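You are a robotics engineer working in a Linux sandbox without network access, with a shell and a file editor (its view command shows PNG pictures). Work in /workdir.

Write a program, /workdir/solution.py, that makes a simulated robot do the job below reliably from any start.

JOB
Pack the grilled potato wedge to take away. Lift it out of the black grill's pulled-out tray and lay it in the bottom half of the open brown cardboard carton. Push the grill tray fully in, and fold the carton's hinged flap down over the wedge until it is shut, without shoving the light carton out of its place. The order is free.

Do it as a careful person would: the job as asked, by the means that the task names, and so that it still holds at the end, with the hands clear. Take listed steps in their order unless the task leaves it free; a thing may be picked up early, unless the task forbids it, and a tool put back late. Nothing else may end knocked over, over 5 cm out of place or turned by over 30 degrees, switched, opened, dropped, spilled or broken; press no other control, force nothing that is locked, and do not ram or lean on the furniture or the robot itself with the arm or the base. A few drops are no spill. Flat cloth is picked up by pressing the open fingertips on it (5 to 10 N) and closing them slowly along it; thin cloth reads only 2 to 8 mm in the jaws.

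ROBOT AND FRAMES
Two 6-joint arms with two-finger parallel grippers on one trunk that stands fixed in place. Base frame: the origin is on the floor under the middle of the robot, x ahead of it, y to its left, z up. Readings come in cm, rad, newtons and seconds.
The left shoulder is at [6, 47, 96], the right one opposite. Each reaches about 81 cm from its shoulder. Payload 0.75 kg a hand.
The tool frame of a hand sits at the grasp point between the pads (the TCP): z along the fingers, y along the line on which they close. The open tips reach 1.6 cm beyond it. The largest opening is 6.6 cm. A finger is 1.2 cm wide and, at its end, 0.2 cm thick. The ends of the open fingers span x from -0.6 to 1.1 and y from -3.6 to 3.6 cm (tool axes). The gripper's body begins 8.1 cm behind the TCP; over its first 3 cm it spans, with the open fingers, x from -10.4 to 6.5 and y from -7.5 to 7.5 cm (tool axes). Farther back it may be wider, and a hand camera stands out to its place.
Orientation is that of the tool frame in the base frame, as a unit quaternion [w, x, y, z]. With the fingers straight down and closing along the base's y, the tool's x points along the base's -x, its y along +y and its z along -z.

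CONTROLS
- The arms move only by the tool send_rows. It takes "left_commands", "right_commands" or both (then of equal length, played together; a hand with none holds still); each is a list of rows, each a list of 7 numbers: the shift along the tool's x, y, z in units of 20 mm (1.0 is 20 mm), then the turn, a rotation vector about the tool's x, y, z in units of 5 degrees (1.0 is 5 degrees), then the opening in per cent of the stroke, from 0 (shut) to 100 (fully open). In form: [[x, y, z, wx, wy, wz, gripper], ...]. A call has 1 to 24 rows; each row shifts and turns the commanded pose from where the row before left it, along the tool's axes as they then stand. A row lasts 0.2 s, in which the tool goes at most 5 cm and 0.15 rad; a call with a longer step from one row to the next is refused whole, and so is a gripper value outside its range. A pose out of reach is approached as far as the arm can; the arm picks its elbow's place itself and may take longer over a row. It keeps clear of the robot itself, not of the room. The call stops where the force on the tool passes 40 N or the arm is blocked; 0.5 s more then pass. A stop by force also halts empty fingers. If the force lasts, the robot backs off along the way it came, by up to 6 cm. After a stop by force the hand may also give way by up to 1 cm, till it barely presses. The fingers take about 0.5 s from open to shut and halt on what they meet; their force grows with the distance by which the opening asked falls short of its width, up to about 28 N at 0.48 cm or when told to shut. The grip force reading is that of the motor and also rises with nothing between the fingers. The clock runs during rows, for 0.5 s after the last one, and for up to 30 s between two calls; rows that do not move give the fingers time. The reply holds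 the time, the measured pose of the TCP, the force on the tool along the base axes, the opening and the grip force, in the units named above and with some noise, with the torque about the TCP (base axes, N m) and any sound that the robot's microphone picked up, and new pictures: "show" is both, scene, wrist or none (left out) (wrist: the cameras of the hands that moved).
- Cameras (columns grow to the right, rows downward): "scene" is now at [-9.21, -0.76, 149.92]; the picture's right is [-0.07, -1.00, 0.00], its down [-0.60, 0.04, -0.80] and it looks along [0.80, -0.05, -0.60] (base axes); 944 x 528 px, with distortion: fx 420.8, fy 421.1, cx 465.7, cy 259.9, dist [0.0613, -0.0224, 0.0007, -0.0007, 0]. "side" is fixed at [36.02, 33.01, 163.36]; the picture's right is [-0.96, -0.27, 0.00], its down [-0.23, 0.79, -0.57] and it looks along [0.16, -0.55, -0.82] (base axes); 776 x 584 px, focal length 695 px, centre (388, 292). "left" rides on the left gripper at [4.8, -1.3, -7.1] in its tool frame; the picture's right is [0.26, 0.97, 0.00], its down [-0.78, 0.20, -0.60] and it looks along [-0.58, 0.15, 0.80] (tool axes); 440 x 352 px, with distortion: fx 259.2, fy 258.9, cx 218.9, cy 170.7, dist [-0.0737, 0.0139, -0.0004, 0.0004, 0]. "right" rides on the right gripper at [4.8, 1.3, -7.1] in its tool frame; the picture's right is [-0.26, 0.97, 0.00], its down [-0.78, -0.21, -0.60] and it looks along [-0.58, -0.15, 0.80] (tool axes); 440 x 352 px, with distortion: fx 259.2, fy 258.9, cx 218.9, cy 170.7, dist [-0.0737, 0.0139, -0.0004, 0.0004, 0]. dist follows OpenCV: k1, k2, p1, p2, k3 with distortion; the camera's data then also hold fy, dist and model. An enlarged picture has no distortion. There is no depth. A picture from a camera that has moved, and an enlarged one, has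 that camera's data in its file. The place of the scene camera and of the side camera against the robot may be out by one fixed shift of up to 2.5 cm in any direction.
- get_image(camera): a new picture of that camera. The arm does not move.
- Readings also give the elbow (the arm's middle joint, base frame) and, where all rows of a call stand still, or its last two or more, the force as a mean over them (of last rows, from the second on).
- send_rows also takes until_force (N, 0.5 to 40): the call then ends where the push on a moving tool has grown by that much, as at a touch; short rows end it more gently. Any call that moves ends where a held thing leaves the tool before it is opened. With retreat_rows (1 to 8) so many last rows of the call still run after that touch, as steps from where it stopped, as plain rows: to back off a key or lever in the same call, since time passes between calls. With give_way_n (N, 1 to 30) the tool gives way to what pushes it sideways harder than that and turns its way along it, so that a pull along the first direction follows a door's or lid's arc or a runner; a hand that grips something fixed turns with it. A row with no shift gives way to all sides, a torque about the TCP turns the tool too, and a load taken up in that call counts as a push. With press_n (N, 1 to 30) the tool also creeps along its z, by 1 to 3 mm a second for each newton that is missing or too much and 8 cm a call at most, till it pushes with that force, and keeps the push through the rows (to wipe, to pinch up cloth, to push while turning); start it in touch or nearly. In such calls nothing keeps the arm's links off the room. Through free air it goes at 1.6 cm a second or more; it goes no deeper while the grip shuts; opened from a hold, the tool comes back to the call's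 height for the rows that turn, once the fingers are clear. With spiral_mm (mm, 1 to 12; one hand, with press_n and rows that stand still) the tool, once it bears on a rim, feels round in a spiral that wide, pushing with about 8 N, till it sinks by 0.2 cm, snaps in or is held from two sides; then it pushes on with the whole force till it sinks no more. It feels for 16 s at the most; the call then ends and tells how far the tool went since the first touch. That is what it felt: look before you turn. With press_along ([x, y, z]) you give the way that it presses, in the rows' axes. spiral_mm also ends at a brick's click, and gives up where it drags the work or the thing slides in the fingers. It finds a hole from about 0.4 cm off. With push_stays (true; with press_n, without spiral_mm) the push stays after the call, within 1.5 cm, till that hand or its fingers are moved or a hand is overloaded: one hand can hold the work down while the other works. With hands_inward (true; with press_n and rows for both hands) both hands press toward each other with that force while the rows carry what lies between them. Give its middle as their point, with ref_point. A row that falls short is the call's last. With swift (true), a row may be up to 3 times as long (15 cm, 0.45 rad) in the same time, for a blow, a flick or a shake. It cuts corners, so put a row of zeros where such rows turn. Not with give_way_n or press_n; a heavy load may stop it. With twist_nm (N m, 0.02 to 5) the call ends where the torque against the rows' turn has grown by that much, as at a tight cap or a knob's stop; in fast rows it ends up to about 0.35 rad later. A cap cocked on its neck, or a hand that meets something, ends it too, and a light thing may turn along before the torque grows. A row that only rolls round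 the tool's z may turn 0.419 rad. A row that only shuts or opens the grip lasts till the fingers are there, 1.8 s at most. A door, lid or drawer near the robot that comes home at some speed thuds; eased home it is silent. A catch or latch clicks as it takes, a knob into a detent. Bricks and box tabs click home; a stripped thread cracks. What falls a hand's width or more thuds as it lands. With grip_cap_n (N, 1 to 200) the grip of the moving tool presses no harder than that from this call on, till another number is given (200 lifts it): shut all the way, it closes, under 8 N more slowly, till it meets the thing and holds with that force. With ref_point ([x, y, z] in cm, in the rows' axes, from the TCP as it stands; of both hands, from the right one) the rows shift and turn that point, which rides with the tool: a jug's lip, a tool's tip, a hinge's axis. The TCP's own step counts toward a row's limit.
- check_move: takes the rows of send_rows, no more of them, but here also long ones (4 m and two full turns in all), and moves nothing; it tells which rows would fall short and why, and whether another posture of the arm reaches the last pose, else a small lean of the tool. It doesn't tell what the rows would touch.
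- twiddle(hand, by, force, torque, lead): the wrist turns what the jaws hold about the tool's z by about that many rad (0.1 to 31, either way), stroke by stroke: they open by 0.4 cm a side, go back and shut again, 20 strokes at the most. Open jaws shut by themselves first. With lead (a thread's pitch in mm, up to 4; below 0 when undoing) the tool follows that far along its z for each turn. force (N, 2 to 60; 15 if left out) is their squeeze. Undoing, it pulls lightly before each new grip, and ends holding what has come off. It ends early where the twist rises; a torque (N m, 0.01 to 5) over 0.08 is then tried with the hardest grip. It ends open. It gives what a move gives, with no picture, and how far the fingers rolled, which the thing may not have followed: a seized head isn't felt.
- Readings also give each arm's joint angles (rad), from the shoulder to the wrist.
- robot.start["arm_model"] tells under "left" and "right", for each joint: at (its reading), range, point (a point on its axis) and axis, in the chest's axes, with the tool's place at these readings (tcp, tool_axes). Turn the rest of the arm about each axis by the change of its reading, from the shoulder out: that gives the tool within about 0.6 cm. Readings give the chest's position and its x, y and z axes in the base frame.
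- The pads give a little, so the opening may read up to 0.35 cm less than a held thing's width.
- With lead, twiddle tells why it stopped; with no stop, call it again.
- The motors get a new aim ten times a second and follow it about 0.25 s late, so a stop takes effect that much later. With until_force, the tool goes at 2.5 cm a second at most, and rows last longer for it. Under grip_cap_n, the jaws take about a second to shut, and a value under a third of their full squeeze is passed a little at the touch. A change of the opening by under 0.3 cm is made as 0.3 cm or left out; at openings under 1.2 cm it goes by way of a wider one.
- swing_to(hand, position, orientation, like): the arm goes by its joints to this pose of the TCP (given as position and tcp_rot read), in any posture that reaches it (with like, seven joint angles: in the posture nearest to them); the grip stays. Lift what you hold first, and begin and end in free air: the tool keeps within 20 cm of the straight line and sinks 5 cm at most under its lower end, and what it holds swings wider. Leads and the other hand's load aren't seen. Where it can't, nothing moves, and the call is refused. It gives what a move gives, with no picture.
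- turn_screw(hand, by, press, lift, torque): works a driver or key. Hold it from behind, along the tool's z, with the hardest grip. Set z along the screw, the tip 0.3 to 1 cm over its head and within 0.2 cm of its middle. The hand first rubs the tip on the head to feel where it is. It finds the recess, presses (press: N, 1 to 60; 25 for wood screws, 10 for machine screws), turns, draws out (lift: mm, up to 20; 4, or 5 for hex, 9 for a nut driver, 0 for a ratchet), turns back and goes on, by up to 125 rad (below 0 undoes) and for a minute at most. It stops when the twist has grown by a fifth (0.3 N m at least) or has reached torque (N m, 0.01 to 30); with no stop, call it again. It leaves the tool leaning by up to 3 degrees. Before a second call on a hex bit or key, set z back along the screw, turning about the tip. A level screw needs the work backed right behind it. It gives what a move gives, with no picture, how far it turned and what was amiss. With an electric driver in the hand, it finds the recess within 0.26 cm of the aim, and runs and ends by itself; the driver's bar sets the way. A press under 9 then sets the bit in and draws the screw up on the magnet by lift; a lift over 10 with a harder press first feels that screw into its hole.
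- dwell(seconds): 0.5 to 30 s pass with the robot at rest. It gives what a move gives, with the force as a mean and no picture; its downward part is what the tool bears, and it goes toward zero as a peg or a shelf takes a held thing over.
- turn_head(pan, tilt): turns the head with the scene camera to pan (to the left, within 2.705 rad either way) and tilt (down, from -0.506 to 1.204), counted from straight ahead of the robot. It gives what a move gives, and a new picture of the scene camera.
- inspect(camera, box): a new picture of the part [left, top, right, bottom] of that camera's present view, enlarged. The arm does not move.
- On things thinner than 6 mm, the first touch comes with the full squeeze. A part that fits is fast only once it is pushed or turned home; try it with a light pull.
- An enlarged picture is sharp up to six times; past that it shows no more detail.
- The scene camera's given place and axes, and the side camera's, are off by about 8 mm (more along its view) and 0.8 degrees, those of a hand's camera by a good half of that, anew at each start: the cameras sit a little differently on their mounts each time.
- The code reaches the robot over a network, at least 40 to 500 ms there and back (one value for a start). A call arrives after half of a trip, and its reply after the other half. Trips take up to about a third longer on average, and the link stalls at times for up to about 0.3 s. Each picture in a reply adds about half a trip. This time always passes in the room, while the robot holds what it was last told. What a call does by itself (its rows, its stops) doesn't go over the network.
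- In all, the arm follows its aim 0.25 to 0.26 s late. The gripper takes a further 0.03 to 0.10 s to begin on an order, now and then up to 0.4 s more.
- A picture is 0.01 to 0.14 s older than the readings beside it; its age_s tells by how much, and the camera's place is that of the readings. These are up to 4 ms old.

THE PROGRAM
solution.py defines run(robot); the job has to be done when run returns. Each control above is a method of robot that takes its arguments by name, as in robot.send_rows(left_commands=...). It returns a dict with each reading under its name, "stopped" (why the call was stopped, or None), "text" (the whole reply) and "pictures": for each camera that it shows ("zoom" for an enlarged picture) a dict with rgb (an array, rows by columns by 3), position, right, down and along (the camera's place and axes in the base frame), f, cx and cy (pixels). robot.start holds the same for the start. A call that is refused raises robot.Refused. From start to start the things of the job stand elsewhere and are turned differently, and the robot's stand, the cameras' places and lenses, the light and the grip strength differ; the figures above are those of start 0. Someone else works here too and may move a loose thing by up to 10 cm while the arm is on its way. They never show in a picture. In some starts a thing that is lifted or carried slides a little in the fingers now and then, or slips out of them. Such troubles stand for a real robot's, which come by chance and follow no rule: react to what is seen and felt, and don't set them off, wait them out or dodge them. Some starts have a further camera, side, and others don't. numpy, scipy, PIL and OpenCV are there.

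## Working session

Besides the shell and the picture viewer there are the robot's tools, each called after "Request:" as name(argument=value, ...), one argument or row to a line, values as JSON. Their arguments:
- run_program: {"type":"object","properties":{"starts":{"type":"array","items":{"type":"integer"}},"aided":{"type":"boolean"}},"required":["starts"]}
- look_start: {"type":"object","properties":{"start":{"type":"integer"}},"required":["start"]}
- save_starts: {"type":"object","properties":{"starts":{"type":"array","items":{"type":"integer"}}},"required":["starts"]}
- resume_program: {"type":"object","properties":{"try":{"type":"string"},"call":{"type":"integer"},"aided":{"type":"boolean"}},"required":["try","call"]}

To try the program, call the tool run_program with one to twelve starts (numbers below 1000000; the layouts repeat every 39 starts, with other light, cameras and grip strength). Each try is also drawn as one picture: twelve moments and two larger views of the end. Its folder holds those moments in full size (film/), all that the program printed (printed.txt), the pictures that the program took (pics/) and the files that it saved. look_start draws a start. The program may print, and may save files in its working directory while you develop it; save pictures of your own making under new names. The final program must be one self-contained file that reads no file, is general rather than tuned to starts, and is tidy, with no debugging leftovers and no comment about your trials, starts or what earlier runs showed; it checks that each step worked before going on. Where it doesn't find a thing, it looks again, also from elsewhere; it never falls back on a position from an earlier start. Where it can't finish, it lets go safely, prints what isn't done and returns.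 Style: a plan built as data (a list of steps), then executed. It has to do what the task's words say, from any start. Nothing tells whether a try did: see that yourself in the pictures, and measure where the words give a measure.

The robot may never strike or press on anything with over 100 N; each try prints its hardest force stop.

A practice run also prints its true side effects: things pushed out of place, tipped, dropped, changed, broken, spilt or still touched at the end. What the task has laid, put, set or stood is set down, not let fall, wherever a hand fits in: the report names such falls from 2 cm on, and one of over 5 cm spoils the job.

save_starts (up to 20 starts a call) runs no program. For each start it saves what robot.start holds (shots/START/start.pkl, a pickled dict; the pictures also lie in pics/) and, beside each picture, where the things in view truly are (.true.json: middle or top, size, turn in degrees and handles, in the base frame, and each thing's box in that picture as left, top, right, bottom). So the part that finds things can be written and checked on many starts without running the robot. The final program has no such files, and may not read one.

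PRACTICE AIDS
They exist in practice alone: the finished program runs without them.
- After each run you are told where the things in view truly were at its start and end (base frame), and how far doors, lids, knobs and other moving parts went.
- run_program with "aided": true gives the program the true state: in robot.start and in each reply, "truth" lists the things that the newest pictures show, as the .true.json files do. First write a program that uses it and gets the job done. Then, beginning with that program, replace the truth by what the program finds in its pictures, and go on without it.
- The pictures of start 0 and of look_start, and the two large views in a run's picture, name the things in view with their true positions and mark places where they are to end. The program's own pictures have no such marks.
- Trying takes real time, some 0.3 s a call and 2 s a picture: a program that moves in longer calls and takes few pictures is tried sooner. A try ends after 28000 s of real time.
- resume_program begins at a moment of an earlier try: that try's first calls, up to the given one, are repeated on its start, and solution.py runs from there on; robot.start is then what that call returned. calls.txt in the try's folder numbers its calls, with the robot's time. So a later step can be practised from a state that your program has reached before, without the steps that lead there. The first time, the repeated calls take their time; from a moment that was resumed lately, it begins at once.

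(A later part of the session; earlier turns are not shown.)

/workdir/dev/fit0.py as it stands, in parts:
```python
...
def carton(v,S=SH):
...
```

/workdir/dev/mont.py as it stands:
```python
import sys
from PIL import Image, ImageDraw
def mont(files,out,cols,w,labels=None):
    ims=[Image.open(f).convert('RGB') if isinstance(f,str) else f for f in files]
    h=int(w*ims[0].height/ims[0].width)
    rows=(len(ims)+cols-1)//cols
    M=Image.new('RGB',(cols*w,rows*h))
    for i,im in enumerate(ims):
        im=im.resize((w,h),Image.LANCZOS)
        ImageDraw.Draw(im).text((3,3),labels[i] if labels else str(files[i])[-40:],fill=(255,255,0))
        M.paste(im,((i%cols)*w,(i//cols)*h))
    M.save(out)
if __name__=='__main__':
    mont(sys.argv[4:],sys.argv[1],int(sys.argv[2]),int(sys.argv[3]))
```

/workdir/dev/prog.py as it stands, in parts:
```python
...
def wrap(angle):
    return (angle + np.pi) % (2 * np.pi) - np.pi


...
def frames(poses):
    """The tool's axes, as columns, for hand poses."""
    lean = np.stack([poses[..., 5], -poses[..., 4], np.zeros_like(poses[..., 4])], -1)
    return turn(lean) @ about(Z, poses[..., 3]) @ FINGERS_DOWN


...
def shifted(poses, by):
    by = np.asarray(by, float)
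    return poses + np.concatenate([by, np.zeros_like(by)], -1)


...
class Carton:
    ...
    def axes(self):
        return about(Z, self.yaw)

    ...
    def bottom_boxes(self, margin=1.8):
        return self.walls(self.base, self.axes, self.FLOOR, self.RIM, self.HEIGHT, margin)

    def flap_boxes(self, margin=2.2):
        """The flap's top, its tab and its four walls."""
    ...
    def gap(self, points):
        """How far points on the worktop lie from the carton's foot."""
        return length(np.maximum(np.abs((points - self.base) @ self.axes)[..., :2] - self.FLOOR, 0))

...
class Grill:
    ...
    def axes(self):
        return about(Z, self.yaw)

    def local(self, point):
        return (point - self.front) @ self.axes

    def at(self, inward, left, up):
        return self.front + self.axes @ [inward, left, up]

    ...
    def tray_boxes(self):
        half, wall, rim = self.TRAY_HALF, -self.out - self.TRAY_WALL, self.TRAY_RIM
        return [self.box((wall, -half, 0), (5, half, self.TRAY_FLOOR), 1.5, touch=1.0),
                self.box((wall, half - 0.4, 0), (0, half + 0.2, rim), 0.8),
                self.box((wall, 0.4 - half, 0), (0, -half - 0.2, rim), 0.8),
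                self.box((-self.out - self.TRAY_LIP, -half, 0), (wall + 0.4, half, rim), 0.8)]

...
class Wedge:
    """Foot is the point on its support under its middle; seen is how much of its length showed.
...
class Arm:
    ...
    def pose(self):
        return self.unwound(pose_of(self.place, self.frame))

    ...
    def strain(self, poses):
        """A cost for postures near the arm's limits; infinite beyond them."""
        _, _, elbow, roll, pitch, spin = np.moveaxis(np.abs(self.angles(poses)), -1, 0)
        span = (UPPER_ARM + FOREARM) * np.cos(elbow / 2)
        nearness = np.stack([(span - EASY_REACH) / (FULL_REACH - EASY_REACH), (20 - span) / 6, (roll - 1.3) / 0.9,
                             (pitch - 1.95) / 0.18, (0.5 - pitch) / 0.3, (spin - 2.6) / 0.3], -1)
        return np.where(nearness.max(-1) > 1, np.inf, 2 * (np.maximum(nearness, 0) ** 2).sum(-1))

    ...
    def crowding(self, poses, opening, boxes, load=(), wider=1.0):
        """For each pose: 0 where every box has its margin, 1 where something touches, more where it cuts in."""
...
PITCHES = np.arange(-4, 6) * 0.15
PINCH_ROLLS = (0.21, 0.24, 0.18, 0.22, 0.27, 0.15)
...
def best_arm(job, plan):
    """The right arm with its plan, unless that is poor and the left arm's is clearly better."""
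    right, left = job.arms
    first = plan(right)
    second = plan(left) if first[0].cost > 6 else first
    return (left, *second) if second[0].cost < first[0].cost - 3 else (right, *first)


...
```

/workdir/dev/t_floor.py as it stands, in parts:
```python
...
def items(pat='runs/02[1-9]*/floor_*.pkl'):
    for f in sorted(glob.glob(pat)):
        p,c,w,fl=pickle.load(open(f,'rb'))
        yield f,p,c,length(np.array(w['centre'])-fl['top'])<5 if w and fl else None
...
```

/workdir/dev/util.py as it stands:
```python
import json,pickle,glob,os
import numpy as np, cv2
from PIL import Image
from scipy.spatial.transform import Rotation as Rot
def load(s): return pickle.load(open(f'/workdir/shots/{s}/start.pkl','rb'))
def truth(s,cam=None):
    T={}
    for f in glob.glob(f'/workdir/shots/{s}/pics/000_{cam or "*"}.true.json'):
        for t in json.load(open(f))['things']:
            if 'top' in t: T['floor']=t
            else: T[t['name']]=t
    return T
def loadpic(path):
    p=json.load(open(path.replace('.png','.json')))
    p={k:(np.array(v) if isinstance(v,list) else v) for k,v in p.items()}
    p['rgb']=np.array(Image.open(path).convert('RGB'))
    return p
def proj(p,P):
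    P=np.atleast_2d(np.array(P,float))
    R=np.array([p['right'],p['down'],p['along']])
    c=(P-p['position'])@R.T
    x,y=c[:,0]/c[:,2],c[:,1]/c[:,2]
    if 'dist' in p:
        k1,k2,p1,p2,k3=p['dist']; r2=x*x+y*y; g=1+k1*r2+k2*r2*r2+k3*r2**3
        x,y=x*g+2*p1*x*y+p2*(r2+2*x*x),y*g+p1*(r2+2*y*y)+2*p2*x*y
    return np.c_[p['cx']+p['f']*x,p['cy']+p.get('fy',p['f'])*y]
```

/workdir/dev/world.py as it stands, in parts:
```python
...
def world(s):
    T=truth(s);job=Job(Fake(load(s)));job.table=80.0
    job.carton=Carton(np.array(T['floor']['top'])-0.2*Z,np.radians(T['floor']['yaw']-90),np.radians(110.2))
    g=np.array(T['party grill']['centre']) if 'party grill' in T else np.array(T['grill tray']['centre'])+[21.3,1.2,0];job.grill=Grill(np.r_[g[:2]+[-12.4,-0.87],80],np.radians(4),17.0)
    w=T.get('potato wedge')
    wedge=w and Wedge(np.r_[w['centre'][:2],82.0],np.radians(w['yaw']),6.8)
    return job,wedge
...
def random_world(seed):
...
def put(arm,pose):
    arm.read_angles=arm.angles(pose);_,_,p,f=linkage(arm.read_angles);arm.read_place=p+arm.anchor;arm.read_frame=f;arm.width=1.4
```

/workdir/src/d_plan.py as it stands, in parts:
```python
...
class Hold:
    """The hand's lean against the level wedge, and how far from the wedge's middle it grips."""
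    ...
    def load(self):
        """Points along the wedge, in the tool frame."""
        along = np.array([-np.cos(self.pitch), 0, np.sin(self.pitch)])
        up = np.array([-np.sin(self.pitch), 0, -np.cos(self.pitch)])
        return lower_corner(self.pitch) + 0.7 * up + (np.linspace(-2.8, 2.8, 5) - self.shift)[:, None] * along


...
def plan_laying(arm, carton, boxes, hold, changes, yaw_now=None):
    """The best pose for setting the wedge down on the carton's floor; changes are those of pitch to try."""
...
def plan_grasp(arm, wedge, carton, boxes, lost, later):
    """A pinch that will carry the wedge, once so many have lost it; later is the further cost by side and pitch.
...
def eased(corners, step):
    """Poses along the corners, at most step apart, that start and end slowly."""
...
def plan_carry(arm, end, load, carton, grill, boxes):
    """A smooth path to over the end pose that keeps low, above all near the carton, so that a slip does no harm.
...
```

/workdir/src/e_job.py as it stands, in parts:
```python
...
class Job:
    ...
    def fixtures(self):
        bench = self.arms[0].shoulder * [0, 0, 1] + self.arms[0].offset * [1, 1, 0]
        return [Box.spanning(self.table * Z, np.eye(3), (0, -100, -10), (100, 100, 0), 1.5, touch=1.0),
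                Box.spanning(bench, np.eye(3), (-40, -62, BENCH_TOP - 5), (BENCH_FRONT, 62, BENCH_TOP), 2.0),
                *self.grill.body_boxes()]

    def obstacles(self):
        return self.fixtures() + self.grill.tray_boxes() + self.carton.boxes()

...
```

```bash
cd /workdir; grep -n -A32 '== lay_wedge' runs/062_start34/log.txt | cut -c1-260; grep -n 'plan_grasp\|calibrate\|sight ' runs/062_start34/log.txt | cut -c1-250 | tail -12; grep -n 'lid.now' runs/062_start34/log.txt | cut -c1-200
```

```text
111:== lay_wedge
112-  #57 inspect
113-> stays 0.93 0.84 0.01
114-> carton_stays True [0.3s]
115-> plan_carry 24 [ 45.89 -20.95  85.96   1.27  -0.2    0.08] [ 44.04 -11.47  86.     0.49   0.     0.21] [44.49  5.   86.04 -0.52  0.21  0.36] end [44.76  5.36 81.59 -0.52  0.21  0.36] offset [ 0.21 -0.2  -0.42]
116-  #58 74.6 r n3 [ 45.84 -20.71  86.39] F [-2. -2. -8.] w 1.38 4.2   wedge.centre=[45.3, -21.3, 85.3]
117-  #59 78.8 r n18 [44.44  5.03 86.49] F [-18. -23.  -0.] w 1.38 4.4   wedge.centre=[44.5, 5.6, 85.3]
118-  #60 inspect wedge.centre=[44.6, 5.7, 85.3]
119-> stays 0.95 0.58 0.04
120-> carton_stays True [0.3s]
121-  #61 80.9 r n5 [44.66  5.85 83.53] F [-12. -17.   2.] w 1.38 4.4   wedge.centre=[44.7, 6.4, 82.3]
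122-  #62 81.8 r n1 [44.45  5.64 82.87] F [7. 8. 4.] w 1.38 4.5   wedge.centre=[44.5, 6.2, 81.7]
123-  #63 82.6 r n1 [44.4   5.65 82.8 ] F [2. 3. 4.] w 1.38 4.4   wedge.centre=[44.4, 6.2, 81.6]
124-  #64 83.5 r n1 [44.41  5.67 82.78] F [1. 3. 4.] w 1.38 4.3   wedge.centre=[44.5, 6.2, 81.6]
125-  #65 84.8 r n1 [44.42  5.7  82.62] F [-16. -23.   3.] w 1.23 4.7   wedge.centre=[44.5, 6.3, 81.3] x lid.now=112.9
126-  #66 85.7 r n1 [44.41  5.7  82.62] F [-10. -12.   5.] w 1.23 4.0   x lid.now=115.2
127-  #67 86.5 r n1 [44.42  5.71 82.6 ] F [ -7. -10.   8.] w 1.23 4.1   wedge.centre=[44.5, 6.4, 81.2] x lid.now=119.9
128-  #68 87.4 r n1 [44.42  5.71 82.61] F [-4. -5.  4.] w 1.23 4.2   x lid.now=124.4
129-> feel 0.82 [0.0s]
130-  #69 89.0 r n2 [44.44  5.76 82.73] F [-6. -8. -0.] w 3.23 0.1   wedge.centre=[44.4, 6.3, 81.1] floor.top=[44.0, 4.5, 80.2] x lid.now=127.1
131-  #70 90.2 r n3 [44.61  5.76 84.64] F [ 4.  5. -7.] w 3.23 0.0   x lid.now=127.8
132-  #71 91.6 r n3 [44.29  5.22 86.67] F [18. 25. -3.] w 3.23 0.1   x lid.now=128.8
133-  #72 92.8 r n3 [44.06  4.95 88.76] F [13. 17. -4.] w 3.23 0.0   x lid.now=129.7
134-  #73 94.0 r n3 [43.89  4.48 91.3 ] F [18. 23. -1.] w 3.23 0.0   x lid.now=130.7
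135-    lay_wedge None carton Carton([44.06  4.7  79.43], 4.21, 1.94) grill Grill([ 59.42 -35.26  79.44], 0.079, 17.80)
136-== wedge_in_carton
137-  #74 inspect x lid.now=130.8
138-> stays 0.88 0.33 0.82
139-> carton_stays True [0.3s]
140-> plan_view [37.99 -0.94 92.72  0.94  0.18  0.24] [0.0s]
141-  #75 97.1 r n8 [40.71  1.76 92.49] F [17. 22.  1.] w 3.23 0.2   x lid.now=133.1
142-  #76 99.2 r n7 [37.78 -0.72 93.31] F [13. 19.  0.] w 3.23 0.0   x lid.now=135.0
143-  #77 100.5 r n2 [37.72 -0.67 93.33] F [10. 15. -2.] w 6.6 0.0   x lid.now=136.1
35:> sight 1 2 0.79 0.98 [ 0.15 -0.33 -0.61] [-0.01  0.    0.  ]
44:> sight 2 2 0.88 0.98 [ 0.12 -0.35 -0.57] [-0.01  0.    0.01]
53:> sight 3 2 0.72 0.98 [ 0.13 -0.22 -0.47] [-0.    0.01  0.01]
54:> calibrate right [-0.02  0.23 -0.19  0.14  0.48 -0.43] [ 0.21 -0.2  -0.33]
68:> plan_grasp (Move([ 45.22 -21.2   83.33   1.27  -0.2    0.06], [0. 0. 1.], 0.000, 0.159), Hold(0.000, 0.21, 0.000)) [0.1s]
69:> plan_grasp (Move([ 45.22 -21.2   83.33   1.27  -0.2    0.06], [0. 0. 1.], 0.000, 0.159), Hold(0.000, 0.21, 0.000)) [0.1s]
70:> plan_grasp (Move([ 45.22 -21.2   83.33   1.27  -0.2    0.06], [0. 0. 1.], 0.000, 0.159), Hold(0.000, 0.21, 0.000)) [0.1s]
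73:> plan_grasp (Move([ 45.22 -21.2   83.33   1.27  -0.2    0.06], [0. 0. 1.], 0.000, 0.159), Hold(0.000, 0.21, 0.000)) [0.1s]
76:> plan_grasp (Move([ 45.22 -21.2   83.33   1.27  -0.2    0.06], [0. 0. 1.], 0.000, 1.90), Hold(0.000, 0.21, 0.000)) [0.1s]
207:> sight 4 2 0.63 0.96 [ 0.17 -0.16 -0.23] [ 0.   -0.01  0.  ]
208:> calibrate left [-0.12  0.07  0.06  0.42 -0.34 -0.25] [ 0.25 -0.3  -0.46]
1:  #0 start wedge.centre=[45.3, -21.4, 82.7] floor.top=[44.1, 4.7, 80.2] floor.yaw=-29.0 x lid.now=110.3  tray.now=17.0
125:  #65 84.8 r n1 [44.42  5.7  82.62] F [-16. -23.   3.] w 1.23 4.7   wedge.centre=[44.5, 6.3, 81.3] x lid.now=112.9
126:  #66 85.7 r n1 [44.41  5.7  82.62] F [-10. -12.   5.] w 1.23 4.0   x lid.now=115.2
127:  #67 86.5 r n1 [44.42  5.71 82.6 ] F [ -7. -10.   8.] w 1.23 4.1   wedge.centre=[44.5, 6.4, 81.2] x lid.now=119.9
128:  #68 87.4 r n1 [44.42  5.71 82.61] F [-4. -5.  4.] w 1.23 4.2   x lid.now=124.4
130:  #69 89.0 r n2 [44.44  5.76 82.73] F [-6. -8. -0.] w 3.23 0.1   wedge.centre=[44.4, 6.3, 81.1] floor.top=[44.0, 4.5, 80.2] x lid.now=127.1
131:  #70 90.2 r n3 [44.61  5.76 84.64] F [ 4.  5. -7.] w 3.23 0.0   x lid.now=127.8
132:  #71 91.6 r n3 [44.29  5.22 86.67] F [18. 25. -3.] w 3.23 0.1   x lid.now=128.8
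133:  #72 92.8 r n3 [44.06  4.95 88.76] F [13. 17. -4.] w 3.23 0.0   x lid.now=129.7
134:  #73 94.0 r n3 [43.89  4.48 91.3 ] F [18. 23. -1.] w 3.23 0.0   x lid.now=130.7
137:  #74 inspect x lid.now=130.8
141:  #75 97.1 r n8 [40.71  1.76 92.49] F [17. 22.  1.] w 3.23 0.2   x lid.now=133.1
142:  #76 99.2 r n7 [37.78 -0.72 93.31] F [13. 19.  0.] w 3.23 0.0   x lid.now=135.0
143:  #77 100.5 r n2 [37.72 -0.67 93.33] F [10. 15. -2.] w 6.6 0.0   x lid.now=136.1
144:  #78 101.3 r n1 [37.71 -0.68 93.35] F [ 9. 15. -2.] w 6.6 0.0   x lid.now=136.8
149:  #79 106.7 r n2 [37.65 -0.74 93.37] F [11. 17. -0.] w 0.0 25.3   x lid.now=142.2
150:  #80 109.4 r n10 [ 36.46 -19.75  90.98] F [12. 11. -1.] w 0.0 25.5   x lid.now=145.0
151:  #81 111.8 r n9 [ 35.33 -36.74  88.73] F [13.  5. -1.] w 0.0 25.6   x lid.now=147.7
152:  #82 112.7 r n1 [ 35.46 -36.96  88.87] F [ -1.  -0. -10.] w 0.0 26.4   x lid.now=148.6
153:  #83 113.9 r n3 [ 35.44 -36.91  87.12] F [3. 1. 7.] w 0.0 26.1   x lid.now=150.1
154:  #84 115.2 r n3 [ 35.37 -36.98  84.93] F [ 1. -0.  6.] w 0.0 25.8   x lid.now=151.7
155:  #85 116.6 r n3 [ 35.45 -36.78  82.91] F [ 3. -1.  7.] w 0.0 25.6   x lid.now=152.5
225:  #125 183.8 l n12 [50.23 21.44 88.3 ] F [-1.  1. -9.] w 0.0 26.0   wedge.centre=[44.1, 5.4, 81.1] floor.top=[43.7, 3.7, 80.2] floor.yaw=-28.0 x lid.now=137.6
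226:  #126 186.8 l n12 [46.75 15.05 95.16] F [ 0.  2. -7.] w 0.0 25.3   wedge.centre=[43.9, 4.8, 81.1] floor.top=[43.5, 3.0, 80.2] floor.yaw=-27.0 x lid.now=95.5
227:  #127 189.8 l n12 [42.68  8.04 95.15] F [ 4. -2.  6.] w 0.0 25.8   wedge.centre=[43.8, 4.8, 81.1] x lid.now=50.5
228:  #128 192.7 l n11 [40.32  3.58 89.98] F [ 1. -0.  6.] w 0.0 26.0   x lid.now=5.0
229:  #129 193.5 l n1 [40.13  3.15 89.79] F [-10.  11.   3.] w 0.0 25.7   x lid.now=3.2
230:  #130 194.3 l n1 [40.13  3.09 89.51] F [1. 1. 4.] w 0.0 26.0   x lid.now=1.5
231:  #131 195.2 l n1 [40.11  3.12 89.37] F [ 2. -1.  5.] w 0.0 25.9   x lid.now=0.6
232:  #132 196.0 l n1 [40.06  3.1  89.28] F [ 4. -1.  8.] w 0.0 25.8   x lid.now=-0.0
```

```bash
cd /workdir; cat dev/world.py dev/t_carry.py; cat dev/t_cem.py | head -40; ls shots | wc -l; ls shots | sort -n | tr '\n' ' '
```

```text
"""offline jobs built from the truth of saved starts"""
import sys;sys.path.insert(0,'/workdir/dev')
from util import *
import prog
from prog import *
np.set_printoptions(precision=2,suppress=True,linewidth=200)
class Fake:
    def __init__(s,start):s.start=start
def world(s):
    T=truth(s);job=Job(Fake(load(s)));job.table=80.0
    job.carton=Carton(np.array(T['floor']['top'])-0.2*Z,np.radians(T['floor']['yaw']-90),np.radians(110.2))
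    g=np.array(T['party grill']['centre']) if 'party grill' in T else np.array(T['grill tray']['centre'])+[21.3,1.2,0];job.grill=Grill(np.r_[g[:2]+[-12.4,-0.87],80],np.radians(4),17.0)
    w=T.get('potato wedge')
    wedge=w and Wedge(np.r_[w['centre'][:2],82.0],np.radians(w['yaw']),6.8)
    return job,wedge
if __name__=='__main__':
    for s in range(20):
        job,w=world(s);c=job.carton
        print(s,c.base[:2],round(np.degrees(wrap(c.yaw))),'flap mid',(c.hinge+c.flap_axes@[6.7,0,1.7])[:2],'grill',job.grill.front[:2],'wedge',w and (job.grill.local(w.foot)[:2],round(np.degrees(w.yaw))))
def random_world(seed):
    rng=np.random.default_rng(seed);job,_=world(0)
    tx=rng.choice([35.2,35.2,40.2,40.2,40.2,45.2,50.2]);ty=-40.2 if tx<36 and rng.random()<.3 else -35.2
    job.grill=Grill(np.array([tx+8.9,ty+0.33,80]),np.radians(4),17.0)
    while True:
        job.carton=Carton(np.array([tx+rng.uniform(-7.2,2.8),ty+rng.uniform(26,42),80]),rng.uniform(-np.pi,np.pi),np.radians(110.2))
        pts=np.concatenate(job.carton.hulls())
        if min(b.distance(pts).min() for b in job.grill.tray_boxes()+job.grill.body_boxes())>0.7:break
    return job,Wedge(np.array([tx+rng.uniform(-7,8),ty+rng.uniform(-4,14),82.0]),rng.uniform(-np.pi,np.pi),6.8)
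def put(arm,pose):
    arm.read_angles=arm.angles(pose);_,_,p,f=linkage(arm.read_angles);arm.read_place=p+arm.anchor;arm.read_frame=f;arm.width=1.4
from world import *
import time,pickle
from multiprocessing import Pool
def prep(seed):
    job,w=world(seed) if seed<20 else random_world(seed)
    if w is None:return
    boxes=job.obstacles();job.wedge=w
    def plan(arm):
        holds={(side,pitch):Hold(pitch,-side*PINCH_ROLLS[0]) for side in(1,-1) for pitch in PITCHES}
        later={k:min(plan_laying(arm,job.carton,boxes,h,(-.3,-.15,0,.15,.3)).cost,30) for k,h in holds.items()}
        return plan_grasp(arm,w,job.carton,boxes,0,later)
    arm,g,h=best_arm(job,plan)
    if g.crowding>1:return
    return seed,arm.side,shifted(g.pose,2.1*g.back/g.back[2]),h
def one(x):
    seed,side,start,h=x
    job,w=world(seed) if seed<20 else random_world(seed)
    arm=job.arms[side=='left'];put(arm,start);boxes=job.obstacles()
    l=plan_laying(arm,job.carton,boxes,h,np.arange(-4,5)*.1,arm.pose[3]);t=time.time()
    p=plan_carry(arm,l.pose,h.load,job.carton,job.grill,job.fixtures()+job.grill.tray_boxes());t=time.time()-t
    low=(p[:,None,:3]+h.load@np.swapaxes(frames(p),1,2))[:,2,2]-0.6-80
    bx=job.fixtures()+job.grill.tray_boxes()+job.carton.bottom_boxes(margin=1.1)+job.carton.flap_boxes()
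    return seed,side[0],np.degrees(wrap(job.carton.yaw)),low.max(),low[-1],len(p),arm.crowding(p,1.4,bx,h.load).max(),np.isinf(arm.strain(p)).sum(),job.grill.local(p[:,:3])[:,0].min(),t
if __name__=='__main__':
    import os
    with Pool(2) as P:
        if not os.path.exists('/tmp/prep.pkl'):pickle.dump([x for x in P.map(prep,range(100)) if x],open('/tmp/prep.pkl','wb'))
        res=P.map(one,pickle.load(open('/tmp/prep.pkl','rb')))
    for r in sorted(res,key=lambda r:r[2]):
        if r[3]>6.5 or r[6]>0.45 or r[7]:print('%3d %s yaw%5.0f top%5.1f end%5.1f n%3d cr%.2f inf%d minx%4.0f t%.1f'%r)
    a=np.array([r[3:] for r in res]);print(len(res),'top>6.5',(a[:,0]>6.5).sum(),'top>9',(a[:,0]>9).sum(),'mean',a.mean(0))
from world import *
import time,pickle
from multiprocessing import Pool
from scipy.interpolate import BSpline
CARRY_HEIGHT=4.7
def risk(path,load,carton,grill):
    mid=path[...,:3]+frames(path)@load.mean(0)
    above=np.maximum(mid[...,2]-carton.base[2]-CARRY_HEIGHT-1.1,0)
    near=np.clip(1.5-carton.gap(mid)/5,0,1)
    inward=grill.local(mid)[...,0]
    off=np.clip(-Grill.TABLE_EDGE+1.5-inward,0,2)+np.clip(inward+1,0,1)
    return above,near,off
def plan2(arm,end,load,carton,grill,boxes,pop=48,rounds=12,seeds=2):
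    start,table=arm.pose,carton.base[2]
    boxes=boxes+carton.bottom_boxes(margin=1.1)+carton.flap_boxes()
    limit=max(EASY_REACH+1,length(arm.wrists(np.array([start,end]))).max())
    ends=np.array([start,end]);ends[:,2]=CARRY_HEIGHT
    K=3
    basis=BSpline.design_matrix(np.linspace(0,1,24),np.r_[0,0,np.linspace(0,1,K+1),1,1],2).toarray()
    def paths(vias):
        n=len(vias)
        poses=basis@np.concatenate([np.broadcast_to(ends[:1],(n,1,6)),vias,np.broadcast_to(ends[1:],(n,1,6))],1)
        return arm.drawn_in(resting(poses,table+np.maximum(poses[...,2],CARRY_HEIGHT),2*Wedge.HALF_WIDTH,load),limit)
    def costs(vias):
        p=paths(vias);d=np.diff(p,axis=1);step=length(d[...,:3])
        above,near,off=risk(p[:,1:],load,carton,grill)
        crowd=arm.crowding(p.reshape(-1,6),arm.width,boxes,load).reshape(len(p),-1)
        c=(np.maximum(step,20*length(d[...,3:]))*(0.05+0.4*off+np.minimum(above,4)*0.08*near+0.008*above)).sum(1)
        return c+20*crowd[:,1:-1].max(1)**2+2*(crowd**2).sum(1)+0.2*np.minimum(arm.strain(p),10).sum(1)+(np.maximum(step-3,0)**2).sum(1)
    radius,angle,height=choices((12,17),np.arange(12)*np.pi/6,(CARRY_HEIGHT,11,20))
    share=np.array([.35,.65,.9])[:,None]
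    line=ends[0]+share*(ends[1]-ends[0])
    vias=np.tile(line,(len(radius),1,1))
    via=carton.base[:2]+radius[:,None]*heading(angle)[:,:2]
    vias[:,0,:2]=(start[:2]+via)/2;vias[:,1,:2]=via;vias[:,2,:2]=(via+2*end[:2])/3
    vias[:,:,2]=height[:,None]
    c=costs(vias);rng=np.random.default_rng(0);best=(np.inf,None)
    picks=[np.argmin(np.where(height==h,c,np.inf)) for h in (CARRY_HEIGHT,11,20)]
    for k in picks:
        mean,spread=vias[k],np.tile([2.5,2.5,2,.5,.2,.2],(K,1))
20
0 1 2 3 4 5 6 7 8 9 10 11 12 13 14 15 16 17 18 19 
```

```bash
cd /workdir; for f in runs/0[5-6]*/log.txt; do grep -h 'plan_carry' $f | head -1 | python3 -c "
import sys,re
l=sys.stdin.read()
if l:
    a=re.findall(r'\[([^\]]*)\]',l);z=[float(x.split()[2]) for x in a[:3]];s=int('$f'.split('start')[1].split('/')[0]);print('$f'[5:-8],s%39,round(z[1]-z[0],1))"; done | awk '$3>2' | sort -k2n | tr '\n' ';'; echo; ls runs/0[5-6]*/log.txt | wc -l
```

```text
052_start9 9 8.3;059_start87 9 10.5;062_start9 9 12.5;
41
```

Request:
save_starts(
  starts=[20,21,22,23,24,25,26,27,28,29,30,31,32,33,34,35,36,37,38],
)

```text
shots/20: start.pkl, pics/000_scene.true.json, pics/000_right.true.json, pics/000_left.true.json, pics/000_side.true.json
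shots/21: start.pkl, pics/000_scene.true.json, pics/000_right.true.json, pics/000_left.true.json, pics/000_side.true.json
shots/22: start.pkl, pics/000_scene.true.json, pics/000_right.true.json, pics/000_left.true.json, pics/000_side.true.json
shots/23: start.pkl, pics/000_scene.true.json, pics/000_right.true.json, pics/000_left.true.json, pics/000_side.true.json
shots/24: start.pkl, pics/000_scene.true.json, pics/000_right.true.json, pics/000_left.true.json, pics/000_side.true.json
shots/25: start.pkl, pics/000_scene.true.json, pics/000_right.true.json, pics/000_left.true.json, pics/000_side.true.json
shots/26: start.pkl, pics/000_scene.true.json, pics/000_right.true.json, pics/000_left.true.json, pics/000_side.true.json
shots/27: start.pkl, pics/000_scene.true.json, pics/000_right.true.json, pics/000_left.true.json, pics/000_side.true.json
shots/28: start.pkl, pics/000_scene.true.json, pics/000_right.true.json, pics/000_left.true.json, pics/000_side.true.json
shots/29: start.pkl, pics/000_scene.true.json, pics/000_right.true.json, pics/000_left.true.json, pics/000_side.true.json
shots/30: start.pkl, pics/000_scene.true.json, pics/000_right.true.json, pics/000_left.true.json, pics/000_side.true.json
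shots/31: start.pkl, pics/000_scene.true.json, pics/000_right.true.json, pics/000_left.true.json, pics/000_side.true.json
shots/32: start.pkl, pics/000_scene.true.json, pics/000_right.true.json, pics/000_left.true.json, pics/000_side.true.json
shots/33: start.pkl, pics/000_scene.true.json, pics/000_right.true.json, pics/000_left.true.json, pics/000_side.true.json
shots/34: start.pkl, pics/000_scene.true.json, pics/000_right.true.json, pics/000_left.true.json, pics/000_side.true.json
shots/35: start.pkl, pics/000_scene.true.json, pics/000_right.true.json, pics/000_left.true.json, pics/000_side.true.json
shots/36: start.pkl, pics/000_scene.true.json, pics/000_right.true.json, pics/000_left.true.json, pics/000_side.true.json
shots/37: start.pkl, pics/000_scene.true.json, pics/000_right.true.json, pics/000_left.true.json, pics/000_side.true.json
shots/38: start.pkl, pics/000_scene.true.json, pics/000_right.true.json, pics/000_left.true.json, pics/000_side.true.json
```

```bash
cd /workdir/dev; cat > t_expose.py <<'EOF'
from world import *
import time,pickle,os
from multiprocessing import Pool
def mk(seed):
    job,w=world(seed) if seed<39 else random_world(seed)
    if w is None:
        w=Wedge(job.grill.at(-8,3,2.0),1.0,6.8)
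    if job.grill.local(w.foot)[0]>-2.5:
        job.grill=replace(job.grill,out=19.0);w=replace(w,foot=w.foot-2*job.grill.axes[:,0])
    return job,w
def prep(seed):
    try:job,w=mk(seed)
    except KeyError as e:print(seed,'no truth',e);return
    boxes=job.obstacles();job.wedge=w
    def plan(arm):
        holds={(side,pitch):Hold(pitch,-side*PINCH_ROLLS[0]) for side in(1,-1) for pitch in PITCHES}
        later={k:min(plan_laying(arm,job.carton,boxes,h,(-.3,-.15,0,.15,.3)).cost,30) for k,h in holds.items()}
        return plan_grasp(arm,w,job.carton,boxes,0,later)
    arm,g,h=best_arm(job,plan)
    if g.crowding>1:return
    return seed,arm.side,shifted(g.pose,2.1*g.back/g.back[2]),h
def exposure(p,h,carton):
    e=eased(p,2.6);mid=e[:,:3]+frames(e)@h.load.mean(0)
    height=mid[:,2]-0.6-80
    over=carton.gap(mid)<3.5
    return len(e),int((over&(height>5.4)).sum()),height.max()
def one(x):
    seed,side,start,h=x
    job,w=mk(seed)
    arm=job.arms[side=='left'];put(arm,start);boxes=job.obstacles()
    l=plan_laying(arm,job.carton,boxes,h,np.arange(-4,5)*.1,arm.pose[3]);t=time.time()
    p=plan_carry(arm,l.pose,h.load,job.carton,job.grill,job.fixtures()+job.grill.tray_boxes());t=time.time()-t
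    bx=job.fixtures()+job.grill.tray_boxes()+job.carton.bottom_boxes(margin=1.1)+job.carton.flap_boxes()
    return seed,side[0],*job.carton.base[:2],np.degrees(wrap(job.carton.yaw)),*exposure(p,h,job.carton),arm.crowding(p,1.4,bx,h.load).max(),np.isinf(arm.strain(p)).sum(),job.grill.local(p[:,:3])[:,0].min(),t
if __name__=='__main__':
    with Pool(2) as P:
        if not os.path.exists('/tmp/prep2.pkl'):pickle.dump([x for x in P.map(prep,range(140)) if x],open('/tmp/prep2.pkl','wb'))
        res=P.map(one,pickle.load(open('/tmp/prep2.pkl','rb')))
    for r in res:
        if r[6] or r[8]>0.6 or r[9]:print('%3d %s at %3.0f %3.0f yaw%5.0f rows%3d bad%3d top%5.1f cr%.2f inf%d minx%4.0f t%.1f'%r)
    a=np.array([r[5:] for r in res]);print(len(res),'mean',a.mean(0),'real',a[[r[0]<39 for r in res]].mean(0))
EOF
time python3 t_expose.py
```

```text
Still running in the background as job /tmp/bash_jobs.1000/893885fe8f9f (pid 19257).
```

```bash
cat /tmp/bash_jobs.1000/893885fe8f9f/stdout /tmp/bash_jobs.1000/893885fe8f9f/stderr
```

```text
  6 r at  34  -4 yaw   91 rows 21 bad  2 top 12.5 cr0.01 inf0 minx -13 t6.4
  9 r at  35   7 yaw   55 rows 20 bad  7 top 13.5 cr0.91 inf0 minx  -8 t5.7
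 11 r at  40   4 yaw   71 rows 19 bad  8 top 17.9 cr0.08 inf0 minx -11 t4.5
 14 r at  37  -2 yaw  152 rows 12 bad  0 top  5.1 cr0.77 inf0 minx -13 t2.0
 23 r at  40   2 yaw   35 rows 18 bad  2 top 11.6 cr0.09 inf0 minx  -5 t5.2
 28 r at  42  -8 yaw  108 rows 18 bad  4 top 14.4 cr0.09 inf0 minx -19 t4.7
 31 r at  38   6 yaw   65 rows 22 bad  6 top 13.2 cr0.00 inf0 minx  -9 t4.6
 33 r at  34   5 yaw   70 rows 21 bad  3 top 10.4 cr0.02 inf0 minx -15 t4.7
 43 r at  39  -6 yaw   91 rows 22 bad  2 top 18.9 cr0.05 inf0 minx -19 t5.7
 47 r at  34  -2 yaw  -68 rows 12 bad  6 top  5.5 cr0.00 inf0 minx  -8 t1.5
 52 r at  49   6 yaw  -37 rows 19 bad  4 top  5.5 cr0.00 inf0 minx -16 t2.0
 53 r at  39   1 yaw  115 rows 23 bad  4 top 10.5 cr0.11 inf0 minx -20 t5.5
 55 r at  48   3 yaw   74 rows 24 bad  8 top 18.8 cr0.10 inf0 minx  -7 t5.2
 56 r at  33   6 yaw   81 rows 25 bad  3 top 11.6 cr0.08 inf0 minx -13 t5.0
 57 r at  30  -2 yaw   81 rows 20 bad  1 top 11.1 cr0.02 inf0 minx -12 t5.6
 60 r at  29   2 yaw  131 rows 18 bad  1 top  6.5 cr0.04 inf0 minx -18 t1.5
 64 r at  38  -8 yaw  -65 rows 14 bad  0 top  5.6 cr0.64 inf0 minx  -9 t1.7
 69 r at  28   2 yaw  103 rows 21 bad  1 top 16.5 cr0.09 inf0 minx -14 t4.4
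 75 r at  35   1 yaw   66 rows 24 bad  5 top  6.6 cr0.32 inf0 minx -11 t2.0
 76 r at  34  -4 yaw   22 rows 14 bad  5 top  5.8 cr0.00 inf0 minx -14 t2.0
 81 r at  31  -3 yaw   95 rows 21 bad  7 top 20.4 cr0.07 inf0 minx -13 t5.5
 84 r at  35   3 yaw   54 rows 22 bad  1 top  7.4 cr0.08 inf0 minx -12 t6.0
 94 r at  31   6 yaw   -0 rows 16 bad  0 top  5.1 cr0.66 inf0 minx -11 t1.8
100 r at  44   0 yaw   13 rows 36 bad  5 top  6.7 cr0.18 inf0 minx  -9 t4.4
104 r at  37   3 yaw   85 rows 21 bad  6 top 15.4 cr0.08 inf0 minx -10 t5.8
106 r at  33  -7 yaw  -13 rows 13 bad  5 top  5.8 cr0.00 inf0 minx -13 t2.0
109 r at  35   3 yaw  107 rows 23 bad  7 top 19.5 cr0.18 inf0 minx -12 t5.4
121 r at  35   1 yaw  -29 rows 16 bad  2 top  5.5 cr0.01 inf0 minx  -6 t2.3
125 r at  34   3 yaw  103 rows 47 bad  8 top 20.4 cr0.74 inf0 minx -16 t5.5
133 r at  38  -3 yaw   27 rows 16 bad  1 top  5.8 cr0.00 inf0 minx  -8 t2.1
134 r at  43  -0 yaw  101 rows 20 bad  5 top  9.2 cr0.11 inf0 minx -19 t6.2
139 r at  35   5 yaw   93 rows 24 bad  8 top 19.7 cr0.10 inf0 minx -14 t6.4
134 mean [ 16.38   0.95   6.74   0.06   0.   -12.22   2.44] real [ 15.72   0.82   6.71   0.07   0.   -11.41   2.49]

real	10m15.104s
user	19m8.487s
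sys	0m13.586s
```

```bash
cd /workdir/dev; python3 - <<'EOF'
from util import *
for s in (9,20,36,3,12):
    T=truth(s)
    for k in ('waffle iron','waffle iron lid','party grill','grill tray'):
        if k in T:print(s,{a:b for a,b in T[k].items() if a not in('box',)})
EOF
cd /workdir; python3 dev/mont.py /tmp/a.png 2 800 $(ls runs/062_start9/pics/*zoom.png | sed -n '2p;8p') runs/062_start9/film/0[67]*
```

```text
9 {'name': 'waffle iron', 'centre': [57.8, -3.5, 83.0], 'size': [18.8, 22.3, 6.0], 'yaw': -90.0, 'tilt': 0, 'foot_top_z': [80.0, 86.0]}
9 {'name': 'waffle iron lid', 'centre': [58.2, -3.5, 86.5], 'handles': [[47.3, -3.5, 86.0]], 'moves': 'turns', 'axis': [0.0, 1.0, 0.0], 'pivot': [68.1, -3.5, 85.6], 'now': -0.0, 'shut_open': [0.0, 84.0]}
9 {'name': 'party grill', 'centre': [56.5, -34.0, 84.6], 'size': [40.0, 25.0, 9.2], 'yaw': -86.0, 'tilt': 0, 'foot_top_z': [80.0, 89.2]}
9 {'name': 'grill tray', 'centre': [35.2, -35.2, 82.2], 'handles': [[25.1, -36.2, 83.2]], 'moves': 'slides', 'axis': [-1.0, -0.07, 0.0], 'now': 17.0, 'shut_open': [0.0, 19.0]}
20 {'name': 'waffle iron', 'centre': [57.8, -3.5, 83.0], 'size': [18.8, 22.3, 6.0], 'yaw': -90.0, 'tilt': 0, 'foot_top_z': [80.0, 86.0]}
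20 {'name': 'waffle iron lid', 'centre': [58.2, -3.5, 86.5], 'handles': [[47.3, -3.5, 86.0]], 'moves': 'turns', 'axis': [0.0, 1.0, 0.0], 'pivot': [68.1, -3.5, 85.6], 'now': -0.0, 'shut_open': [0.0, 84.0]}
20 {'name': 'party grill', 'centre': [56.5, -34.0, 84.6], 'size': [40.0, 25.0, 9.2], 'yaw': -86.0, 'tilt': 0, 'foot_top_z': [80.0, 89.2]}
20 {'name': 'grill tray', 'centre': [35.2, -35.2, 82.2], 'handles': [[25.1, -36.2, 83.2]], 'moves': 'slides', 'axis': [-1.0, -0.07, 0.0], 'now': 17.0, 'shut_open': [0.0, 19.0]}
36 {'name': 'grill tray', 'centre': [40.2, -35.2, 82.2], 'handles': [[30.1, -36.2, 83.2]], 'moves': 'slides', 'axis': [-1.0, -0.07, 0.0], 'now': 17.0, 'shut_open': [0.0, 19.0]}
3 {'name': 'waffle iron', 'centre': [57.8, -3.5, 83.0], 'size': [18.8, 22.3, 6.0], 'yaw': -90.0, 'tilt': 0, 'foot_top_z': [80.0, 86.0]}
3 {'name': 'waffle iron lid', 'centre': [58.2, -3.5, 86.5], 'handles': [[47.3, -3.5, 86.0]], 'moves': 'turns', 'axis': [0.0, 1.0, 0.0], 'pivot': [68.1, -3.5, 85.6], 'now': -0.0, 'shut_open': [0.0, 84.0]}
3 {'name': 'party grill', 'centre': [56.5, -34.0, 84.6], 'size': [40.0, 25.0, 9.2], 'yaw': -86.0, 'tilt': 0, 'foot_top_z': [80.0, 89.2]}
3 {'name': 'grill tray', 'centre': [35.2, -35.2, 82.2], 'handles': [[25.1, -36.2, 83.2]], 'moves': 'slides', 'axis': [-1.0, -0.07, 0.0], 'now': 17.0, 'shut_open': [0.0, 19.0]}
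12 {'name': 'waffle iron', 'centre': [57.8, -3.5, 83.0], 'size': [18.8, 22.3, 6.0], 'yaw': -90.0, 'tilt': 0, 'foot_top_z': [80.0, 86.0]}
12 {'name': 'waffle iron lid', 'centre': [58.2, -3.5, 86.5], 'handles': [[47.3, -3.5, 86.0]], 'moves': 'turns', 'axis': [0.0, 1.0, 0.0], 'pivot': [68.1, -3.5, 85.6], 'now': -0.0, 'shut_open': [0.0, 84.0]}
12 {'name': 'party grill', 'centre': [56.5, -34.0, 84.6], 'size': [40.0, 25.0, 9.2], 'yaw': -86.0, 'tilt': 0, 'foot_top_z': [80.0, 89.2]}
12 {'name': 'grill tray', 'centre': [35.2, -35.2, 82.2], 'handles': [[25.1, -36.2, 83.2]], 'moves': 'slides', 'axis': [-1.0, -0.07, 0.0], 'now': 17.0, 'shut_open': [0.0, 19.0]}
```

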